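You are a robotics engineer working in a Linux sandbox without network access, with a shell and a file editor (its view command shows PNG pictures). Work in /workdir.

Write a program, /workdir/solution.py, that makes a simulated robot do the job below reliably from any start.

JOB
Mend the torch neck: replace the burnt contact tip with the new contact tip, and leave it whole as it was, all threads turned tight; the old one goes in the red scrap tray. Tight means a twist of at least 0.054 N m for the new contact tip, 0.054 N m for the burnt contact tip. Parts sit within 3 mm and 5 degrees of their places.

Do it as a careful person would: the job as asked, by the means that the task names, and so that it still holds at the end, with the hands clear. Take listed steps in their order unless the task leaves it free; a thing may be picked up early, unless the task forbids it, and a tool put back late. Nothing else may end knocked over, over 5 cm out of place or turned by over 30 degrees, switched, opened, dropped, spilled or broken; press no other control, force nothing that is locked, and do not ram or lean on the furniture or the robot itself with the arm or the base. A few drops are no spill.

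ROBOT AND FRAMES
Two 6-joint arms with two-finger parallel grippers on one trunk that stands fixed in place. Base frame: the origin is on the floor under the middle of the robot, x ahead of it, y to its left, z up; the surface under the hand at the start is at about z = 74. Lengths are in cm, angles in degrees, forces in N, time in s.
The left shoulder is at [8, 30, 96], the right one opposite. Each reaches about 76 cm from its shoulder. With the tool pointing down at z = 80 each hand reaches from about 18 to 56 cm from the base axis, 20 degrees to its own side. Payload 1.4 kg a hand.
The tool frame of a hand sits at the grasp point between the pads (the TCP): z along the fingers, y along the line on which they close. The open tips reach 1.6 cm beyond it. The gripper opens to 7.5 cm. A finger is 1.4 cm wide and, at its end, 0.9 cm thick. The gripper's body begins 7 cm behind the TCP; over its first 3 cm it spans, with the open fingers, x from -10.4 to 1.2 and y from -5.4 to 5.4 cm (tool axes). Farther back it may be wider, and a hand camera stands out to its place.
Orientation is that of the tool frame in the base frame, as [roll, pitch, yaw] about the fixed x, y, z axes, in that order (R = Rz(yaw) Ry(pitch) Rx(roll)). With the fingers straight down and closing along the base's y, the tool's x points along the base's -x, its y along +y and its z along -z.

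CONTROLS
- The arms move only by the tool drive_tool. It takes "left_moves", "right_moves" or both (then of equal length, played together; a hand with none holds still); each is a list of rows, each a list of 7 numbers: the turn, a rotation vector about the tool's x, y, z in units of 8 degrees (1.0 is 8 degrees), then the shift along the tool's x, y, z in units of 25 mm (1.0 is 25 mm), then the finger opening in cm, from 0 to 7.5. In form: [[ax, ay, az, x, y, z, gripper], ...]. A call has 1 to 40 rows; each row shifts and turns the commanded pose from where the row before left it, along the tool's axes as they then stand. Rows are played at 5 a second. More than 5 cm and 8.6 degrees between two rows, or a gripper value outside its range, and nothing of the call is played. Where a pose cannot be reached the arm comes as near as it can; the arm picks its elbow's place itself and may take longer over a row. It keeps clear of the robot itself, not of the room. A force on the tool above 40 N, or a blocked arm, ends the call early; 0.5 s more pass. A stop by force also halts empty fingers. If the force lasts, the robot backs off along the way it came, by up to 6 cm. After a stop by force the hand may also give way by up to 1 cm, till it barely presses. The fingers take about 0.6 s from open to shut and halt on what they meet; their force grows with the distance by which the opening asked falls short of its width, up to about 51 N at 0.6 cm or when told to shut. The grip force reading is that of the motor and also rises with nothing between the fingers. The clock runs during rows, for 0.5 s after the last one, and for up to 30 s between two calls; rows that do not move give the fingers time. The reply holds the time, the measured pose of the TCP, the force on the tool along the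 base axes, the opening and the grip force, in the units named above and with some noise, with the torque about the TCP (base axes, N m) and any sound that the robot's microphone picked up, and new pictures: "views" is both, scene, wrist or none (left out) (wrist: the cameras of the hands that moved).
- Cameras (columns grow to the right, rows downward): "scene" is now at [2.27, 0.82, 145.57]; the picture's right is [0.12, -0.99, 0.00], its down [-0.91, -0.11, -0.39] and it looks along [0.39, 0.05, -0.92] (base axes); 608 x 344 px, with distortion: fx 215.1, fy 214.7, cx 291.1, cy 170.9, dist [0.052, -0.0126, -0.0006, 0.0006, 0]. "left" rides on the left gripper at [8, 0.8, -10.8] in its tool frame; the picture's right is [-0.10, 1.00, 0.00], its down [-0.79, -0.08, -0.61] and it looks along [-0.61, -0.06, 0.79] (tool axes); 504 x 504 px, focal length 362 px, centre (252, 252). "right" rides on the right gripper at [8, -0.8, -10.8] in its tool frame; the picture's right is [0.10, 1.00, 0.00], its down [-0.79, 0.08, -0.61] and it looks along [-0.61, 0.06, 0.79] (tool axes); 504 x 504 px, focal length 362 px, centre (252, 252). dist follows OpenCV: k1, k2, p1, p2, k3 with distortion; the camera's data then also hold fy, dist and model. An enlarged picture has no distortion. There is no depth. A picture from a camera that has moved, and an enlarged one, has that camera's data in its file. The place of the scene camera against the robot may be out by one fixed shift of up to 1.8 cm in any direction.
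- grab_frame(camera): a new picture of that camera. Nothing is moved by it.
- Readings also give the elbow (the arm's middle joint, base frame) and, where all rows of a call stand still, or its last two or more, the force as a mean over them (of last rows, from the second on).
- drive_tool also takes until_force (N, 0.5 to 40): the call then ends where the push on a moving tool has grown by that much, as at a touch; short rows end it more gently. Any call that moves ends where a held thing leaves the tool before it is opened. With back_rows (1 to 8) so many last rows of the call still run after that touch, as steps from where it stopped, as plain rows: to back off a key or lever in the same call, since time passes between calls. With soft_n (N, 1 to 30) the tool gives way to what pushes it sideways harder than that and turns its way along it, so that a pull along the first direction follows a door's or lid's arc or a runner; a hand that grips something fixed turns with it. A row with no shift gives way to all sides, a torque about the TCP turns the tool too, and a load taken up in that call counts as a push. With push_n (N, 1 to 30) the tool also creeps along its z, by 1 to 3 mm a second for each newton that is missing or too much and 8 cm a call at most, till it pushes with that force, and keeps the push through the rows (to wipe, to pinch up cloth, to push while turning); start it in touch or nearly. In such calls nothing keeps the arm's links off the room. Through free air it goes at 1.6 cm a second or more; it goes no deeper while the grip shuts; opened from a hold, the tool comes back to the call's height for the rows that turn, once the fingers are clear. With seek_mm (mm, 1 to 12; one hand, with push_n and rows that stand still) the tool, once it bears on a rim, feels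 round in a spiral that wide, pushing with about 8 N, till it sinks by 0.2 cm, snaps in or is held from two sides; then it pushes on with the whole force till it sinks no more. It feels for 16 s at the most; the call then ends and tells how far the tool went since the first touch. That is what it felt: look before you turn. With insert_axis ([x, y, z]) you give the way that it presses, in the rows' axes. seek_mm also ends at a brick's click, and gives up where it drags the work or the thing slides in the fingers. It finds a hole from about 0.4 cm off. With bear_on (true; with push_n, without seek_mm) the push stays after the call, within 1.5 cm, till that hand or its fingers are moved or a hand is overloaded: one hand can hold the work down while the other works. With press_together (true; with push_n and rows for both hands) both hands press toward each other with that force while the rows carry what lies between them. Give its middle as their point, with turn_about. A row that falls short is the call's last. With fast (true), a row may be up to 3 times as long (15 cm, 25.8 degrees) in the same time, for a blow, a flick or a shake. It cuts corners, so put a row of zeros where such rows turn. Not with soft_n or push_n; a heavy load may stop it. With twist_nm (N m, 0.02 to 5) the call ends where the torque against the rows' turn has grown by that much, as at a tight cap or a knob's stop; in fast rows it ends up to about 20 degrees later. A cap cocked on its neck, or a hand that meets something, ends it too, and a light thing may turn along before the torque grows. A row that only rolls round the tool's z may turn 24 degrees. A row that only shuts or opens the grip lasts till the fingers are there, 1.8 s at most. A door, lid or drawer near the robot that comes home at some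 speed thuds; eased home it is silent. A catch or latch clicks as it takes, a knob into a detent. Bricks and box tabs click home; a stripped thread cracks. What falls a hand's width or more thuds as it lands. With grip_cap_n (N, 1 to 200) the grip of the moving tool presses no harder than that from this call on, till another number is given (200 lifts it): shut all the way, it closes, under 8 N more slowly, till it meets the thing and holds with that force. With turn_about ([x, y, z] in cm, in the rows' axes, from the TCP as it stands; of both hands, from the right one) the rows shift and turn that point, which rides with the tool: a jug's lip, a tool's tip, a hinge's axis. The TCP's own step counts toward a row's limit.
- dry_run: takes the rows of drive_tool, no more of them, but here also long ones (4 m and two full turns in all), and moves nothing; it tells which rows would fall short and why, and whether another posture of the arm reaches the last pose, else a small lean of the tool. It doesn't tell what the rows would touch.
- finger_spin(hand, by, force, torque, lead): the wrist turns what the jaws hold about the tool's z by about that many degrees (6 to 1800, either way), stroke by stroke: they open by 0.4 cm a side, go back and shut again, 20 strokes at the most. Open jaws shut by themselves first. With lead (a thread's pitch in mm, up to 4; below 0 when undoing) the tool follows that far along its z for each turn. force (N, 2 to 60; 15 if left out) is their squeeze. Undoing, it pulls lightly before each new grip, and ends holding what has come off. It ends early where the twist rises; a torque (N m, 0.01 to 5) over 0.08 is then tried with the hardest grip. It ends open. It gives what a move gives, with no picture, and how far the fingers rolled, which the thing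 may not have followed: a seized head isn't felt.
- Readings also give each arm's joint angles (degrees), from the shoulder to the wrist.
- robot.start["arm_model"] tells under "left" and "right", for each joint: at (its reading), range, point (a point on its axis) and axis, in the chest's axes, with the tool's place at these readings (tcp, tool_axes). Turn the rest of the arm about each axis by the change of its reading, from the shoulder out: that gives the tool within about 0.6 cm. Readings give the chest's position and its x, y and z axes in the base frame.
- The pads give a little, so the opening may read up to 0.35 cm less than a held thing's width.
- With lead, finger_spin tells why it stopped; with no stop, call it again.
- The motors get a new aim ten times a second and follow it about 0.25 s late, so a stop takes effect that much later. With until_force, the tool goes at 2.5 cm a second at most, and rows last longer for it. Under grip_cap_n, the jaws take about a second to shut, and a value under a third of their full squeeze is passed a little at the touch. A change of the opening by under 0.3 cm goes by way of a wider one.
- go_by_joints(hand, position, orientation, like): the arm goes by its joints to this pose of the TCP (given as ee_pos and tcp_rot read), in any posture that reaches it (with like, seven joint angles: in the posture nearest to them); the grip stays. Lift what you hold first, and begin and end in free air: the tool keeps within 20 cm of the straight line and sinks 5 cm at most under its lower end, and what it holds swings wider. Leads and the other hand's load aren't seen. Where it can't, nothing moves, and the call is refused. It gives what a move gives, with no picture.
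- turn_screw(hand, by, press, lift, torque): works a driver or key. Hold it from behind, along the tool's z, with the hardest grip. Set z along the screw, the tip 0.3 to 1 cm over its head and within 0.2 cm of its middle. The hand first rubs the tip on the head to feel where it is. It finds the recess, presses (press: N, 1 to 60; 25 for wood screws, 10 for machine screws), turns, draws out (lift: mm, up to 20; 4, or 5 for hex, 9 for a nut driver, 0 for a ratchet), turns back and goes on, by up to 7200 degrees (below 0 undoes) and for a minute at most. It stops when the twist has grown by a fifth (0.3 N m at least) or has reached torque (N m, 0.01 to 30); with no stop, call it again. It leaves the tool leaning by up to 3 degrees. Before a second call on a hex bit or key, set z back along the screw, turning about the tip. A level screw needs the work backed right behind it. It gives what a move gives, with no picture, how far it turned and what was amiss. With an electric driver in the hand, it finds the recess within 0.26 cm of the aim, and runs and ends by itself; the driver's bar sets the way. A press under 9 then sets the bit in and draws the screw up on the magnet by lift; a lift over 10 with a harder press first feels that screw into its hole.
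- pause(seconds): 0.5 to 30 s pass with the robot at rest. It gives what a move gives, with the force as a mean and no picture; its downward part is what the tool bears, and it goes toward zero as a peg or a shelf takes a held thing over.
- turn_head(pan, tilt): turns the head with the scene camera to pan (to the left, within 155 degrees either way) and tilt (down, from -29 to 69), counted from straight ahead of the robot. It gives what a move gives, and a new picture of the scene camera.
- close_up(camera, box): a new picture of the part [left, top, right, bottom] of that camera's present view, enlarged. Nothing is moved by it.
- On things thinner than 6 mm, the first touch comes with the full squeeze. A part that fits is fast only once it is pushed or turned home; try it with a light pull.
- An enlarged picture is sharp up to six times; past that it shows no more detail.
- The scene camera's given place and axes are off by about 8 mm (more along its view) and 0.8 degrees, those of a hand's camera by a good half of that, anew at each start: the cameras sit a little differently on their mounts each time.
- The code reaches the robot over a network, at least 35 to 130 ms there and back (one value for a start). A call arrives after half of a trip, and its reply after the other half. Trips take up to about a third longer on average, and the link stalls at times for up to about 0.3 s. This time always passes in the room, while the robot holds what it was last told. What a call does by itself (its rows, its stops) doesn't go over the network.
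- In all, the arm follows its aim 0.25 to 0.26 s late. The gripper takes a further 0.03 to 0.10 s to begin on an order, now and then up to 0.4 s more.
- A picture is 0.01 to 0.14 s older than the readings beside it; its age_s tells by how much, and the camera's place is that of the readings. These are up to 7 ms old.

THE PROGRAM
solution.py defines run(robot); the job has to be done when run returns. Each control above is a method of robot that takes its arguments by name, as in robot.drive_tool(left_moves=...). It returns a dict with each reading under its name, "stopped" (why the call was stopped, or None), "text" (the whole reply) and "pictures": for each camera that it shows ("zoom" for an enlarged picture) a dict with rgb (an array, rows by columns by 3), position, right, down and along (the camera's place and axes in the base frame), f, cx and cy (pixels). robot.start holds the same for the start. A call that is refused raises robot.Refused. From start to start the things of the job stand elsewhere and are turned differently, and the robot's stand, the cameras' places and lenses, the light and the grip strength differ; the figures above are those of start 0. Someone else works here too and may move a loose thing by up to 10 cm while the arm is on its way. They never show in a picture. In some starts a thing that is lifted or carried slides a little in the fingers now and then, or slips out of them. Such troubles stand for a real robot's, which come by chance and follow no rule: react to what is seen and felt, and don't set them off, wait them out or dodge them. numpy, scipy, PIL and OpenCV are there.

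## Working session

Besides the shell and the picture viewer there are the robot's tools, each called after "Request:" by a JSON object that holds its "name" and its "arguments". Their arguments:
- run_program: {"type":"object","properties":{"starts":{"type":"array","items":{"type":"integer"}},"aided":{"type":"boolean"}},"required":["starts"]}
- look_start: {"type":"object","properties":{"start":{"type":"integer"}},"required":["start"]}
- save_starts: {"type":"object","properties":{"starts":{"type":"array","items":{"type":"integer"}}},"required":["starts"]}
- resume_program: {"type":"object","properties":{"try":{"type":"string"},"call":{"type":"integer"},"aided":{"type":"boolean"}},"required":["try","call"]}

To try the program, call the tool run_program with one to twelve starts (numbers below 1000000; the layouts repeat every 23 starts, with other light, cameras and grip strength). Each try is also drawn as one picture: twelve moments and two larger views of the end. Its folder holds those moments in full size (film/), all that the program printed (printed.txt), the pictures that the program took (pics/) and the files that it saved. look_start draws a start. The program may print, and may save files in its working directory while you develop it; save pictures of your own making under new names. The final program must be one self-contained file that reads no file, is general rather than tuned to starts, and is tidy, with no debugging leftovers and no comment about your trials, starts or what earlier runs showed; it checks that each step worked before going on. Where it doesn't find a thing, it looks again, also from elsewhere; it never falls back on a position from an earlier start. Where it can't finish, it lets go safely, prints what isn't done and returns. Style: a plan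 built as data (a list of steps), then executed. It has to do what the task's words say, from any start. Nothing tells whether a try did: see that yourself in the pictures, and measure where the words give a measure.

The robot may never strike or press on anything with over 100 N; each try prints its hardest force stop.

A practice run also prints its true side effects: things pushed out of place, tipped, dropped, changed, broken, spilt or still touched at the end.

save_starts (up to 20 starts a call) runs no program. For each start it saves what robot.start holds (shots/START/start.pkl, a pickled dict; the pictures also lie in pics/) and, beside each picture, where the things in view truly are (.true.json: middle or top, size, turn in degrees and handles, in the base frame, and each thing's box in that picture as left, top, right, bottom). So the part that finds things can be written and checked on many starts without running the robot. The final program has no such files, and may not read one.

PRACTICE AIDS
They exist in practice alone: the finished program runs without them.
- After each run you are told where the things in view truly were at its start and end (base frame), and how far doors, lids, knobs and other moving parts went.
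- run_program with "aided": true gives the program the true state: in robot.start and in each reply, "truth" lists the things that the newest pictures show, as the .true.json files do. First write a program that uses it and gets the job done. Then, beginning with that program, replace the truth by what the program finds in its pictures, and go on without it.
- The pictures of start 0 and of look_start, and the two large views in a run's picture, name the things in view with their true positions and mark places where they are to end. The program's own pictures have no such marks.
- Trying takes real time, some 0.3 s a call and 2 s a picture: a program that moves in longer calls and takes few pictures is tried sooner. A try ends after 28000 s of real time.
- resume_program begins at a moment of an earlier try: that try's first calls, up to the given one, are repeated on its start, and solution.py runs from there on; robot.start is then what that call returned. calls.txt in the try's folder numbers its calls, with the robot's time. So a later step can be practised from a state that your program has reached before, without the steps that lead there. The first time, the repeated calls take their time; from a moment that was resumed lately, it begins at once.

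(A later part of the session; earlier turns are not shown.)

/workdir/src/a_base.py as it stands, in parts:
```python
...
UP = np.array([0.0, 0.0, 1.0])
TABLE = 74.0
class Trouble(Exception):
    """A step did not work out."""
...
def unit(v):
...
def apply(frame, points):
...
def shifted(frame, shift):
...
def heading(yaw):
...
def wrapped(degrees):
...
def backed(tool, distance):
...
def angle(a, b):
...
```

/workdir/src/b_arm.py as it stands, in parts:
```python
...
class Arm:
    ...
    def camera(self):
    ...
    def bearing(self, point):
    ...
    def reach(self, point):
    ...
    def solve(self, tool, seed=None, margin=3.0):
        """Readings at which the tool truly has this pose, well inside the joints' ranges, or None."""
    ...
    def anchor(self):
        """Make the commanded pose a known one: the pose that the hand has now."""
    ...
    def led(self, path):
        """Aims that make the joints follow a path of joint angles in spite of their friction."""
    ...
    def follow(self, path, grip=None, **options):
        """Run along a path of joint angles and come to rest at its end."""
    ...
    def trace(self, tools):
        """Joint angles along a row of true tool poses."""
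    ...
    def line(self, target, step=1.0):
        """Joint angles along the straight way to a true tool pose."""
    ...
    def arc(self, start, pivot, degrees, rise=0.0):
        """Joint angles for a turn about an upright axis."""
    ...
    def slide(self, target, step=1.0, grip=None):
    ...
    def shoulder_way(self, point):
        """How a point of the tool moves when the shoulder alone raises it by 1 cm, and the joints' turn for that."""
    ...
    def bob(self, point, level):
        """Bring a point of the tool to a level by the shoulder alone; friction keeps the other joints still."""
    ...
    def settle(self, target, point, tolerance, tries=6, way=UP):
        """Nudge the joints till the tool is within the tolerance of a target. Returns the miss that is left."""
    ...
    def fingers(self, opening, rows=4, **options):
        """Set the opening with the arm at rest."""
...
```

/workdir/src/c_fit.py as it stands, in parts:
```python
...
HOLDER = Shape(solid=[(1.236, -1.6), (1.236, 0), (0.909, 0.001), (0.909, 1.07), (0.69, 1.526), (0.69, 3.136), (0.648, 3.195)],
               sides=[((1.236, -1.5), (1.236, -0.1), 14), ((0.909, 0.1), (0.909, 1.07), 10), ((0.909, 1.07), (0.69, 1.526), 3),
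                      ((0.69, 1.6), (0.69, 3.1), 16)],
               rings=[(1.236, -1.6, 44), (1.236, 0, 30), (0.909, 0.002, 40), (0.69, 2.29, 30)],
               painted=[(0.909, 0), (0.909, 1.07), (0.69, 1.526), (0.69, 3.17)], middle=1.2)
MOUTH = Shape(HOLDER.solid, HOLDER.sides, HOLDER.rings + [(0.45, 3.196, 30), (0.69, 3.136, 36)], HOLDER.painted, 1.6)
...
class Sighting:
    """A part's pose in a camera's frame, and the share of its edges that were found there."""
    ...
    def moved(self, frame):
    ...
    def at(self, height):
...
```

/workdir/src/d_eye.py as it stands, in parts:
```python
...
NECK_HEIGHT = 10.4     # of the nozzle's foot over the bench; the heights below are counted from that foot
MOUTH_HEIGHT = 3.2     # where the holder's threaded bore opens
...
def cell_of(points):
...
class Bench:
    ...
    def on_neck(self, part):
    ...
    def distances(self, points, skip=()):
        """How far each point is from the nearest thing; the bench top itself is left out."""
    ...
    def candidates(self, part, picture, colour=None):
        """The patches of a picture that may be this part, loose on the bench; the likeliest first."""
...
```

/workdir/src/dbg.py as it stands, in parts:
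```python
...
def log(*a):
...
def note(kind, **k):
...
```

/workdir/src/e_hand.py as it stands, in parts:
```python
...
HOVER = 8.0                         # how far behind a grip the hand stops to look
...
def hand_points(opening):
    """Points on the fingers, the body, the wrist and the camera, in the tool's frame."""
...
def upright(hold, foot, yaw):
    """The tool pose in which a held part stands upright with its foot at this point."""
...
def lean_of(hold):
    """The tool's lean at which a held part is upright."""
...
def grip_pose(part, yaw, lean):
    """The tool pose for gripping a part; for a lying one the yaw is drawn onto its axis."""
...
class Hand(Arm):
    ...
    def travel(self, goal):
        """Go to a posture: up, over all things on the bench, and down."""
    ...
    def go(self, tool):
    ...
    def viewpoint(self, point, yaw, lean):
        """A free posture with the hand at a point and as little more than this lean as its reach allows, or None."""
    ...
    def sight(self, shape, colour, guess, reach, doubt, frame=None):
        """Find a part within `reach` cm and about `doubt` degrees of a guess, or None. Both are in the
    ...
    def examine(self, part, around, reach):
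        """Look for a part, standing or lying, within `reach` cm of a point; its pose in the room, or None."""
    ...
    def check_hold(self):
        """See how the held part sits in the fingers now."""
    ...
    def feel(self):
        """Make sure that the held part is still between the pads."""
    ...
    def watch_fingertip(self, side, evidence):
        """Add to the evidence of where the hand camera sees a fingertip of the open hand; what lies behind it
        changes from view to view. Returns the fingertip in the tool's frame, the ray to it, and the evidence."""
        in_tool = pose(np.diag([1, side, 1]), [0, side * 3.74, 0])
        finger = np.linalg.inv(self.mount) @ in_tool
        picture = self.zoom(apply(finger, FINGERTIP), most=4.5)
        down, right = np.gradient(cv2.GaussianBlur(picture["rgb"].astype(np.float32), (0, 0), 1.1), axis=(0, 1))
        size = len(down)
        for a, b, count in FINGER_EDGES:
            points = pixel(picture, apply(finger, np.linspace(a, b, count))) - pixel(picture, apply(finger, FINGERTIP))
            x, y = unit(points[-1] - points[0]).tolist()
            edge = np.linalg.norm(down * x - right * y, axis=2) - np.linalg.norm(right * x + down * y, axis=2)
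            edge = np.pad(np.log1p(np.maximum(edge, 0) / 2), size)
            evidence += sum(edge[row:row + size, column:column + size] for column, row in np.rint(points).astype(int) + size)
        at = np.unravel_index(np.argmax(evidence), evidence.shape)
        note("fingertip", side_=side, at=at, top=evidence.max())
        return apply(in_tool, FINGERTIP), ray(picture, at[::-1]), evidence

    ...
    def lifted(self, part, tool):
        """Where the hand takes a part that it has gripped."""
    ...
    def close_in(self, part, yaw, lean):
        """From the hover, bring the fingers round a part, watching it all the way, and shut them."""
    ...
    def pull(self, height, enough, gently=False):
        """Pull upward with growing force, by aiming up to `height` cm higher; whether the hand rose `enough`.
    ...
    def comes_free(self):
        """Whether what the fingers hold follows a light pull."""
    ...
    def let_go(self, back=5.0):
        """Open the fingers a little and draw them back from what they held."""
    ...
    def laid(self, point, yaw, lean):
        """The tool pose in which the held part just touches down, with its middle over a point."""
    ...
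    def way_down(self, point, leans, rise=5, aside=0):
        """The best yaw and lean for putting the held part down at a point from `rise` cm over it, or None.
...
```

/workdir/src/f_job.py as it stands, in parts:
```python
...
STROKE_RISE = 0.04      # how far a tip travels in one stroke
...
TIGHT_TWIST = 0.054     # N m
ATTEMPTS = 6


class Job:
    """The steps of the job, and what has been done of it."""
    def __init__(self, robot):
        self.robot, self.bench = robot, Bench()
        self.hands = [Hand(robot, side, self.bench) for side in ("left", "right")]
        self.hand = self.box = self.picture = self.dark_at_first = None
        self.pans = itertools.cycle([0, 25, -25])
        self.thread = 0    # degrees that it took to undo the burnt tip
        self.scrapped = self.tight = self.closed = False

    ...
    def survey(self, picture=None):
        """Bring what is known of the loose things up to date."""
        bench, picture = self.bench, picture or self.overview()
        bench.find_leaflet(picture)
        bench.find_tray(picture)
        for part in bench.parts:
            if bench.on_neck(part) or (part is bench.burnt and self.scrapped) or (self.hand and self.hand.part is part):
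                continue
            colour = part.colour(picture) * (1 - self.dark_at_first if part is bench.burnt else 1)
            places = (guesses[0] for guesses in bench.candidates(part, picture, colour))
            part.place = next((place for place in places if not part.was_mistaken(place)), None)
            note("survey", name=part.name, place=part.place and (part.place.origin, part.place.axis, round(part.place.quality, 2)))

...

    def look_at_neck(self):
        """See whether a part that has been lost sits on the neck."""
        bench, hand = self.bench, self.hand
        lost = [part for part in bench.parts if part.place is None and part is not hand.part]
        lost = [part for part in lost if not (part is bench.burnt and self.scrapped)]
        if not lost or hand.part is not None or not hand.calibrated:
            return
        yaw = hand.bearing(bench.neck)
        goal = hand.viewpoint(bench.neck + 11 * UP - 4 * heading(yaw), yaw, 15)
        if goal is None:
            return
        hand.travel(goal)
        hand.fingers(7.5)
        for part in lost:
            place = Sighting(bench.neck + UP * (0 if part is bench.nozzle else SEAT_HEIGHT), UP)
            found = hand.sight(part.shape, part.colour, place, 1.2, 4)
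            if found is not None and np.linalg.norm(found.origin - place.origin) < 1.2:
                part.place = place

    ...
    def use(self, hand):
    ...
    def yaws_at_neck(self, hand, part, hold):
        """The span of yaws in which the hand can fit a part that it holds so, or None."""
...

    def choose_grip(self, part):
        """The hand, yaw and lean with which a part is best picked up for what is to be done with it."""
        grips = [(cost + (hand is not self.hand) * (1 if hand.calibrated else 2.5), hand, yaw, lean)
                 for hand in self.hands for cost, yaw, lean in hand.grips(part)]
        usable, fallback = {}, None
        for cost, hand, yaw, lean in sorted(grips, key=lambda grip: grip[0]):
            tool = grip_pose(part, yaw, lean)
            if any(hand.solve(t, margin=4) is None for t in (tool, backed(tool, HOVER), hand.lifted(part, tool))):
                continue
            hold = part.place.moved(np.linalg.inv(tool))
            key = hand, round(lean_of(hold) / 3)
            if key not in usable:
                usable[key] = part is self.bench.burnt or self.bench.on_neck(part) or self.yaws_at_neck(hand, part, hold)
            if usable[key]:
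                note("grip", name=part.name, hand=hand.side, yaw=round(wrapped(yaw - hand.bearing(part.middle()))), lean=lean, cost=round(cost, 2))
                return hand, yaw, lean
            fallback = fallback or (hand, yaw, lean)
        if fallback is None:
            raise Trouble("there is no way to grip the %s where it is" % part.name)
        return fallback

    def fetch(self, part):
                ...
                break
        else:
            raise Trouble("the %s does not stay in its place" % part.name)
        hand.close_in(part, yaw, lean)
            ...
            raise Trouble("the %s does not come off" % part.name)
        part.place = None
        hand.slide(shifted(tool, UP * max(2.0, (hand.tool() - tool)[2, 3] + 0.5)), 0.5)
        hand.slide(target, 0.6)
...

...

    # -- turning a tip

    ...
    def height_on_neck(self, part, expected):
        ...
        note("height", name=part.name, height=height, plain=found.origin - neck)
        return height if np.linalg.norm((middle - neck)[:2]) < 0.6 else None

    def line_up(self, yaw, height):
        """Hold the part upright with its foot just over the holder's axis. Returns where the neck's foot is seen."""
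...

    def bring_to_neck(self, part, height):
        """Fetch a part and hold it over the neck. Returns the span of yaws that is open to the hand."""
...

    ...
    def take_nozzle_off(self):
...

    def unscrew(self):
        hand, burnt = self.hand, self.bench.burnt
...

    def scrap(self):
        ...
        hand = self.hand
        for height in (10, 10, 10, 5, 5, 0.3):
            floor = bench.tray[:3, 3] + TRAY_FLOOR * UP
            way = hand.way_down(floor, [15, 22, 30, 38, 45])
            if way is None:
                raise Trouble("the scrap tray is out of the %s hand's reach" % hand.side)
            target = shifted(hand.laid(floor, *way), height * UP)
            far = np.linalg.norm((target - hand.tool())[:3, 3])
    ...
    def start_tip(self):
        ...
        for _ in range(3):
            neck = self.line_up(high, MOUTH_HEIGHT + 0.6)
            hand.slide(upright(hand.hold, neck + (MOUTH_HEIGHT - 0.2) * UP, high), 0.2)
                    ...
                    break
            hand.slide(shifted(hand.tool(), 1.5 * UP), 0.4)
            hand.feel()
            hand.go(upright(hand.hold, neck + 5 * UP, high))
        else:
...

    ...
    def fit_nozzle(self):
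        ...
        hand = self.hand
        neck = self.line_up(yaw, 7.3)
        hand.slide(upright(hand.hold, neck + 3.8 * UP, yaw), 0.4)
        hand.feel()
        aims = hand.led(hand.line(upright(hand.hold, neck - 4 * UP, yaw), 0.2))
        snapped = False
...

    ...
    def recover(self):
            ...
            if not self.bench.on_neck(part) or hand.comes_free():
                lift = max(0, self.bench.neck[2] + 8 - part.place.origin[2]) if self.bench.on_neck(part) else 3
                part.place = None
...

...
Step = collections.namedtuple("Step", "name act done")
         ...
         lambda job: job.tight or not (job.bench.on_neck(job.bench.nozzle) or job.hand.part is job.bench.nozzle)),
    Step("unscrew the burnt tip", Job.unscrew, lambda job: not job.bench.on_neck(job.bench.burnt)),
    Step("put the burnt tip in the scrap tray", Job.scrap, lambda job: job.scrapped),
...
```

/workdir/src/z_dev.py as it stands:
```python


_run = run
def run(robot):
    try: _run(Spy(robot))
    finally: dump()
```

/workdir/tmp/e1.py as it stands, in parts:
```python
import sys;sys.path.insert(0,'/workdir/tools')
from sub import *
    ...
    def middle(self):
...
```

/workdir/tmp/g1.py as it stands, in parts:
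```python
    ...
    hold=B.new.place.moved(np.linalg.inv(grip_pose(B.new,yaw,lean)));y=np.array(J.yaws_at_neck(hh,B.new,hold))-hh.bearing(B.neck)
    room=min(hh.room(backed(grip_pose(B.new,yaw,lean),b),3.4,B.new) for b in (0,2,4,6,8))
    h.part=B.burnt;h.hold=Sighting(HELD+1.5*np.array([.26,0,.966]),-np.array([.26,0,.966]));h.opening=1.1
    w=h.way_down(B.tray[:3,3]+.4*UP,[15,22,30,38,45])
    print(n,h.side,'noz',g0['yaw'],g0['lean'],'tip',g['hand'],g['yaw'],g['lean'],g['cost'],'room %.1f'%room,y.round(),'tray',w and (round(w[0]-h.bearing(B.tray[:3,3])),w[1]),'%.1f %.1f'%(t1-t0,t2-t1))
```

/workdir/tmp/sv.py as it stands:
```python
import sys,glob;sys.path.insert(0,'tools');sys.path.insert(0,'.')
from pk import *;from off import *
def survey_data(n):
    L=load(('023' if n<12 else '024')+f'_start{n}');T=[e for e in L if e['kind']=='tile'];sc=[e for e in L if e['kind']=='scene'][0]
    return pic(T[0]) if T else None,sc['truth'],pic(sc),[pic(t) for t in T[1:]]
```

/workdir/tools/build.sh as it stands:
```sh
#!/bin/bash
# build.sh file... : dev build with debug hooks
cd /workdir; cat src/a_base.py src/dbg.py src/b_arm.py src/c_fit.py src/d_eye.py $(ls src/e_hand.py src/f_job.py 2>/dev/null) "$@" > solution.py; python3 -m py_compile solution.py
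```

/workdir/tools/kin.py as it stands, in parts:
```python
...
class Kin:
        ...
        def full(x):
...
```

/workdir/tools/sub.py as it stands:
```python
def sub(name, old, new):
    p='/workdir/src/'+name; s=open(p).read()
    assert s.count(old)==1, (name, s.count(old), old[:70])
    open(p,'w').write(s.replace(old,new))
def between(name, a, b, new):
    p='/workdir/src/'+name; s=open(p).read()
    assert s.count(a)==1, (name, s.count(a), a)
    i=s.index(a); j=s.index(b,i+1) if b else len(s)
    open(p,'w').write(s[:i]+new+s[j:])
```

```bash
cd /workdir; cat > tmp/e2.py <<'E'
import sys;sys.path.insert(0,'/workdir/tools')
from sub import *
F='f_job.py'
sub('e_hand.py','side * 3.74','side * 3.75')
sub(F,'ATTEMPTS = 6\n','''PECKS = (0, 0, -0.12, 0.12, -0.24, 0.24, 0, -0.36, 0.36, -0.18, 0.18, 0)    # shifts along the camera's ray, for a search
ATTEMPTS = 8
''')
sub(F,'self.scrapped = self.tight = self.closed = False','self.scrapped = self.tight = self.closed = self.crowded = False')
between(F,'''            places = (guesses[0] for''','    def look_at_neck','''            part.likely = [guesses[0] for guesses in bench.candidates(part, picture, colour)[:3]]
            if part.likely and part.likely[0].quality > 0.65:
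                part.place = part.likely[0]
            note("survey", name=part.name, likely=[(p.origin, p.axis, round(p.quality, 2)) for p in part.likely])

    def search(self, part):
        """Look for a part with the hand camera: wherever the head sees something like it, then all round the neck."""
        hand, neck = self.hand, self.bench.neck
        across = heading(hand.bearing(neck) + 90)
        looks = [(place.at(part.shape.middle), 0) for place in part.likely + [part.place] if place is not None]
        looks += [(neck + aside * across, offset) for offset, aside in
                  ((-70, 0), (70, 0), (0, 0), (0, 15), (0, -15), (-70, -14), (70, 14))]
        for point, offset in looks:
            yaw = hand.bearing(point) + offset
            point = point + 9 * UP
            goals = (hand.viewpoint(point + rise * UP - 9 * heading(yaw), yaw, 0) for rise in (0, 5, 10))
            goal = next((goal for goal in goals if goal is not None), None)
            if goal is not None:
                hand.travel(goal)
                found = hand.examine(part, neck, 40)
                if found is not None:
                    part.place = found
                    return
        part.place = None
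        self.blame_nozzle(part)
        raise Trouble("the %s is not to be seen" % part.name)

    def blame_nozzle(self, part):
        """A tip that can't be seen or gripped may be too close to the nozzle."""
        nozzle = self.bench.nozzle
        self.crowded = part is not nozzle and nozzle.place is not None and not self.bench.on_neck(nozzle)

''')
between(F,'    def choose_grip','    # -- turning a tip','''    def serves(self, hand, part, hold):
        """Whether the hand could take a part, held so, to where it has to go."""
        if part is self.bench.burnt:
            reaches = [other.reach(self.bench.tray[:3, 3]) for other in self.hands]
            return hand.reach(self.bench.tray[:3, 3]) <= max(50, min(reaches))
        return self.bench.on_neck(part) or self.yaws_at_neck(hand, part, hold) is not None

    def choose_grip(self, part):
        """The hand, yaw and lean with which a part is best picked up, or None. If need be, a finger may brush a loose tip."""
        for skip in ([part], [part, self.bench.burnt, self.bench.new]):
            grips = [(cost + (hand is not self.hand) * (1 if hand.calibrated else 2.5), hand, yaw, lean)
                     for hand in self.hands for cost, yaw, lean in hand.grips(part, skip)]
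            usable, fallback = {}, None
            for cost, hand, yaw, lean in sorted(grips, key=lambda grip: grip[0]):
                tool = grip_pose(part, yaw, lean)
                if any(hand.solve(t, margin=4) is None for t in (tool, backed(tool, HOVER), hand.lifted(part, tool))):
                    continue
                hold = part.place.moved(np.linalg.inv(tool))
                key = hand, round(lean_of(hold) / 3)
                if key not in usable:
                    usable[key] = self.serves(hand, part, hold)
                if usable[key]:
                    note("grip", name=part.name, hand=hand.side, yaw=round(wrapped(yaw - hand.bearing(part.middle()))), lean=lean, held=round(lean_of(hold)), cost=round(cost, 2))
                    return hand, yaw, lean
                fallback = fallback or (hand, yaw, lean)
            if fallback is not None:
                note("grip", name=part.name, fallback=fallback[0].side, yaw=round(wrapped(fallback[1] - fallback[0].bearing(part.middle()))), lean=fallback[2])
                return fallback
        return None

    def hover_at(self, part):
        """Bring open fingers before a part, following it if it is not where it was. Returns the grip that is meant."""
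        bench, seen = self.bench, self.bench.on_neck(part)
        for _ in range(5):
            if not seen:
                self.survey()
                if part.place is None or part.doubted:
                    self.search(part)
            part.doubted, guess, grip = True, part.place, self.choose_grip(part)
            if grip is None:
                self.blame_nozzle(part)
                raise Trouble("there is no way to grip the %s where it is" % part.name)
            hand, yaw, lean = grip
            self.use(hand)
            part.tried.append(grip)
            hand.fingers(2 * part.shape.radius + 2.2, grip_cap_n=200)
            hand.go(backed(grip_pose(part, yaw, lean), HOVER))
            if bench.on_neck(part):
                part.place = hand.sight(part.shape, part.colour, guess, 2.5, 3)
                if part.place is None:
                    raise Trouble("the %s is not to be seen on the neck" % part.name)
            else:
                part.place = hand.examine(part, part.middle(), 12)
            seen = part.place is not None
            if seen and np.linalg.norm(part.place.origin - guess.origin) < 1.5 and angle(part.place.axis, guess.axis) < 15:
                return grip
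            note("ELSEWHERE", name=part.name, guess=guess.origin, found=part.place and part.place.origin)
            part.tried.pop()
        raise Trouble("the %s is not where it seems to be" % part.name)

    def fetch(self, part):
        """Have a part in the fingers, wherever it is now."""
        if self.hand.part is part:
            return
        if self.hand.part is not None:
            self.put_down()
        hand, yaw, lean = self.hover_at(part)
        hand.close_in(part, yaw, lean)
        tool = hand.tool()
        target = hand.lifted(part, tool)
        if self.bench.on_neck(part) and not hand.pull(4.8, 1.2):
            raise Trouble("the %s does not come off" % part.name)
        part.taken_from, part.place = part.middle(), None
        hand.slide(shifted(tool, UP * max(2.0, (hand.tool() - tool)[2, 3] + 0.5)), 0.5)
        hand.slide(target, 0.6)
        hand.feel()
        part.doubted, part.tried = False, []

    def put_down(self):
        """Stand or lay the held part on a bare piece of the bench, out of the way of what is still to be done.
        A part that can't be stood up is laid across the arm's bearing, where it is easiest to grip anew."""
        bench, hand, part = self.bench, self.hand, self.hand.part
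        lean, aside = lean_of(hand.hold), 0
        if not -29 < lean < 54:
            lean, aside = lean - math.copysign(90, lean), 80
        needed = [np.full(3, np.inf) if part.taken_from is None or not self.crowded else part.taken_from]
        if bench.new.place is not None and not bench.on_neck(bench.new):
            grip = self.choose_grip(bench.new)
            tools = [backed(grip_pose(bench.new, *grip[1:]), back) for back in (0, HOVER)] if grip else []
            needed += [point for tool in tools for point in apply(tool, hand_points(3.4)) if point[2] < TABLE + 9]
        needed, bare = np.array(needed), bench.bare(self.picture)

        def cost(point):
            away = np.linalg.norm((needed - point)[:, :2], axis=1).min()
            free = min(bare[tuple(cell_of(point))], bench.distances(point[None] + UP)[0], 6.5)
            stretch = max(abs(hand.reach(point) - 37) - 7, 0)
            return 0.3 * np.linalg.norm((point - bench.neck)[:2]) + 0.2 * stretch - free - min(away, 5)
        floor = bench.neck - NECK_HEIGHT * UP
        points = [floor + far * heading(yaw) for far in range(6, 23, 2) for yaw in range(0, 360, 12)]
        for point in sorted(points, key=cost)[:40]:
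            way = hand.way_down(point, [lean], aside=aside) if bare[tuple(cell_of(point))] > 3 else None
            if way is not None:
                break
        else:
            raise Trouble("there is no room on the bench for the %s" % part.name)
        note("put_down", point=point, yaw=round(way[0] - hand.bearing(point)), lean=round(way[1]), bare=round(bare[tuple(cell_of(point))], 1))
        hand.go(shifted(hand.laid(point, *way), 4 * UP))
        hand.feel()
        if part is not bench.burnt:
            hand.check_hold()
            way = way[0], lean + wrapped(4 * (lean_of(hand.hold) - lean)) / 4
        target = hand.laid(point, *way)
        hand.anchor()
        hand.slide(shifted(target, UP), 0.7)
        hand.slide(shifted(target, -0.7 * UP), 0.25)
        note("down", rest=(hand.tool() - target)[:3, 3], force=hand.force)
        hand.feel()
        part.place = hand.hold.moved(hand.tool())
        hand.let_go()

''')
sub(F,'''        return height if np.linalg.norm((middle - neck)[:2]) < 0.6 else None
''','''        return height if np.linalg.norm((middle - base)[:2]) < 0.7 else None

    # -- fitting a part to the neck
''')
between(F,'    def line_up','    def bring_to_neck','''    def mouth(self):
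        """Where the hand camera sees the middle of the holder's top."""
        holder = self.hand.sight(HOLDER, brass, Sighting(self.bench.neck, UP), 0.8, 1.5)
        if holder is None or np.linalg.norm(holder.origin - self.bench.neck) > 1.2:
            raise Trouble("the tip's holder is not to be seen")
        return holder.at(HOLDER.middle) + (MOUTH_HEIGHT - HOLDER.middle) * UP

    def line_up(self, yaw, height):
        """Hold the part upright with its foot at a height over the holder's top. Returns the middle of that top."""
        hand, tolerance = self.hand, (0.2, 0.2, 0.3, 2, 8)
        for _ in range(3):
            hand.check_hold()
            mouth = self.mouth()
            target = upright(hand.hold, mouth + height * UP, yaw)
            miss = np.abs(hand.miss(target, hand.hold.origin, tolerance)[0]).max()
            if miss > 2.5:
                hand.slide(target, 0.4)
            if hand.settle(target, hand.hold.origin, tolerance) < 1.3 and miss < 2.5:
                break
        return mouth

    def peck(self, aim, yaw, depth):
        """Lower the held part onto a point, aiming `depth` below it. Returns the tool's pose before that."""
        hand, foot = self.hand, self.hand.hold.origin
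        way, step = hand.shoulder_way(foot)
        over = hand.tool(hand.trace([upright(hand.hold, aim, yaw)])[0] + 0.6 * step)
        hand.settle(over, foot, (0.06, 0.06, 0.25, 1.2, 8), 8, way)
        over = hand.tool()
        hand.bob(foot, aim[2] - depth)
        hand.feel()
        return over

    def feel_in(self, yaw, depth, sunk, aside):
        """Peck at the holder's top till the held part's foot goes `sunk` deeper than it does on the rim; a first
        peck `aside` gauges that rim. Returns the point at which the foot went in."""
        hand = self.hand
        mouth = self.line_up(yaw, 0.8)
        aim, rests = mouth + aside * heading(yaw + 90), []
        for shift in PECKS:
            over = self.peck(aim, yaw, depth)
            level = apply(hand.tool(), hand.hold.origin)[2]
            rim = np.median([apply(tool, hand.hold.origin)[2] for tool in rests] or [mouth[2] - 0.25])
            note("peck", aim=aim - mouth, foot=apply(hand.tool(), hand.hold.origin) - mouth, rim=round(rim - mouth[2], 2), force=hand.force)
            if level < rim - sunk and (rests or not aside):
                return aim
            rests.append(hand.tool())
            hand.check_hold()
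            # A picture tells little along the camera's ray; that the foot rests on the rim makes up for it.
            foot = apply(hand.tool(), hand.hold.origin)
            off, along = foot - self.mouth(), unit(foot - hand.camera()[:3, 3])
            note("off", seen=off, along=along)
            off -= along * off[2] * along[2] / (along[2] ** 2 + 0.07)
            start = apply(over, hand.hold.origin)
            aim = start + hand.shoulder_way(hand.hold.origin)[0] * (mouth - start)[2]
            aim[:2] += shift * unit(along[:2]) - off[:2]
            hand.bob(hand.hold.origin, foot[2] + 0.75)
        raise Trouble("the %s does not go over the holder's top" % hand.part.name)

''')
sub(F,'''    def unscrew(self):''','''    def move_nozzle(self):
        self.take_nozzle_off()
        self.crowded = False

    def unscrew(self):''')
sub(F,'''            way = hand.way_down(floor, [15, 22, 30, 38, 45])
            if way is None:
                raise Trouble("the scrap tray is out of the %s hand's reach" % hand.side)
''','''            way = hand.way_down(floor, [15, 22, 30, 38, 45, 52], HOVER)
            if way is None:
                self.put_down()
                raise Trouble("the scrap tray is out of the %s hand's reach" % hand.side)
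''')
sub(F,'for height in (10, 10, 10, 5, 5, 0.3):','for height in (HOVER, HOVER, HOVER, 5, 5, 0.3):')
between(F,'''            neck = self.line_up(high, MOUTH''','''            hand.slide(shifted(hand.tool(), 1.5 * UP), 0.4)''','''            self.feel_in(high, depth=0.7, sunk=0.14, aside=0.45)
            hand.anchor()
            hand.follow(hand.arc(shifted(hand.tool(), -0.35 * UP), self.bench.neck, low - high, -STROKE_RISE))
            note("turned", foot=apply(hand.tool(), hand.hold.origin) - self.bench.neck, force=hand.force)
            hand.feel()
            if not hand.comes_free():
                break
''')
sub(F,'hand.go(upright(hand.hold, neck + 5 * UP, high))','hand.go(upright(hand.hold, self.bench.neck + 5 * UP, high))')
between(F,'''        neck = self.line_up(yaw, 7.3)''','''        aims = hand.led(hand.line(upright''','''        hand.slide(upright(hand.hold, self.line_up(yaw, 4.1) + 0.9 * UP, yaw), 0.4)
        neck = self.feel_in(yaw, depth=1.4, sunk=0.5, aside=0) - MOUTH_HEIGHT * UP
''')
between(F,'''                lift = max(0, self.bench.neck''','''                part.place = None
                return hand.slide''','''                level = self.bench.neck[2] + 8 if self.bench.on_neck(part) else TABLE + 5
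                lift = max(0, level - part.place.origin[2])
''')
sub(F,'''    Step("unscrew the burnt tip"''','''    Step("move the nozzle out of the way", Job.move_nozzle, lambda job: not job.crowded),
    Step("unscrew the burnt tip"''')
E
python3 tmp/e2.py && tools/build.sh src/z_dev.py && cat > tools/sum.sh <<'E'
#!/bin/bash
# sum.sh RUNPREFIX : short summary of every try
for d in /workdir/runs/$1_start*; do echo "== $(basename $d) $(grep -E '^(Done|Not done)' $d/printed.txt | cut -c1-60) $(tail -1 $d/log.txt | cut -d' ' -f1-2)"; grep -E "TROUBLE|ELSEWHERE|thud|crack|stopped|HOOK${2:+|$2}" $d/log.txt | grep -v "TROUBLE what=the .* arm stopped" | cut -c1-150; done
E
sed -i 's/hh.room(backed(grip_pose(B.new,yaw,lean),b),3.4,B.new)/hh.room(backed(grip_pose(B.new,yaw,lean),b),3.4,[B.new])/; s/\[15,22,30,38,45\])/[15,22,30,38,45,52],8)/' tmp/g1.py; cd tmp; python3 g1.py 2>&1 | tail -25
```

```text
Traceback (most recent call last):
  File "/workdir/tmp/g1.py", line 2, in <module>
    from sv import *
  File "/workdir/tmp/sv.py", line 2, in <module>
    from pk import *;from off import *
    ^^^^^^^^^^^^^^^^
ModuleNotFoundError: No module named 'pk'
```

```bash
cd /workdir; python3 tmp/g1.py 2>&1 | tail -25
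```

```text
0 right noz 0 15 tip right 0 15 0.39 room 1.0 [-60.  60.] tray (0, 15) 1.6 1.4
1 right noz 0 15 tip right -30 15 0.18 room 1.9 [-60.  60.] tray (0, 22) 1.6 1.4
2 left noz 0 15 tip left 60 45 2.3 room 1.1 [-60.  60.] tray (0, 15) 1.9 1.4
3 left noz 0 15 tip left 0 30 0.6 room 1.6 [-60.  60.] tray (-15, 15) 1.8 2.1
4 left noz 0 22 tip left -60 38 1.65 room 1.5 [-60.  60.] tray (0, 30) 1.8 1.4
5 right noz 0 15 tip right 0 15 0.0 room 4.9 [-60.  60.] tray (0, 22) 1.7 1.5
6 right noz 0 15 tip right 0 15 0.0 room 1.7 [-60.  60.] tray (0, 15) 1.7 1.4
7 right noz 0 15 tip right 15 15 0.05 room 1.5 [-60.  60.] tray (0, 15) 1.7 1.5
8 left noz 0 15 tip right 30 45 5.45 room 0.8 [-59.  61.] tray (-30, 15) 1.7 1.5
9 right noz 0 15 tip right 15 52 4.22 room 0.6 [-59.  61.] tray (0, 22) 1.9 1.5
10 right noz 0 15 tip right 0 45 2.82 room 0.8 [-60.  60.] tray (0, 30) 1.7 1.4
11 left noz 0 15 tip left 0 15 0.0 room 1.5 [-60.  60.] tray (-75, 15) 1.6 1.4
12 right noz 0 15 tip right 15 15 0.05 room 4.6 [-60.  60.] tray (15, 15) 1.7 1.5
13 right noz 0 15 tip right 0 15 0.0 room 3.4 [-60.  60.] tray (0, 15) 1.6 1.5
14 left noz 0 15 tip left -30 15 0.96 room 0.9 [-60.  60.] tray (-30, 15) 1.9 1.4
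15 right noz 0 15 tip right 30 45 1.44 room 1.2 [-60.  60.] tray (0, 15) 1.8 1.6
16 right noz 0 15 tip right 60 45 1.97 room 1.2 [-59.  61.] tray (0, 15) 1.7 1.7
17 left noz 0 15 tip left 15 15 2.29 room 0.7 [-60.  60.] tray (-45, 15) 1.6 1.4
18 left noz 0 15 tip left 60 38 1.78 room 1.2 [-60.  60.] tray (0, 15) 1.9 1.7
19 left noz 0 15 tip left 30 15 2.05 room 0.7 [-60.  60.] tray (-45, 15) 2.0 1.5
20 right noz 0 15 tip right 15 30 0.65 room 1.4 [-60.  60.] tray (0, 15) 1.8 1.7
21 right noz 0 15 tip right 15 45 1.25 room 1.3 [-60.  60.] tray (0, 30) 1.6 1.4
22 right noz 0 15 tip right 15 15 0.13 room 1.2 [-60.  60.] tray (0, 15) 1.8 1.4
```

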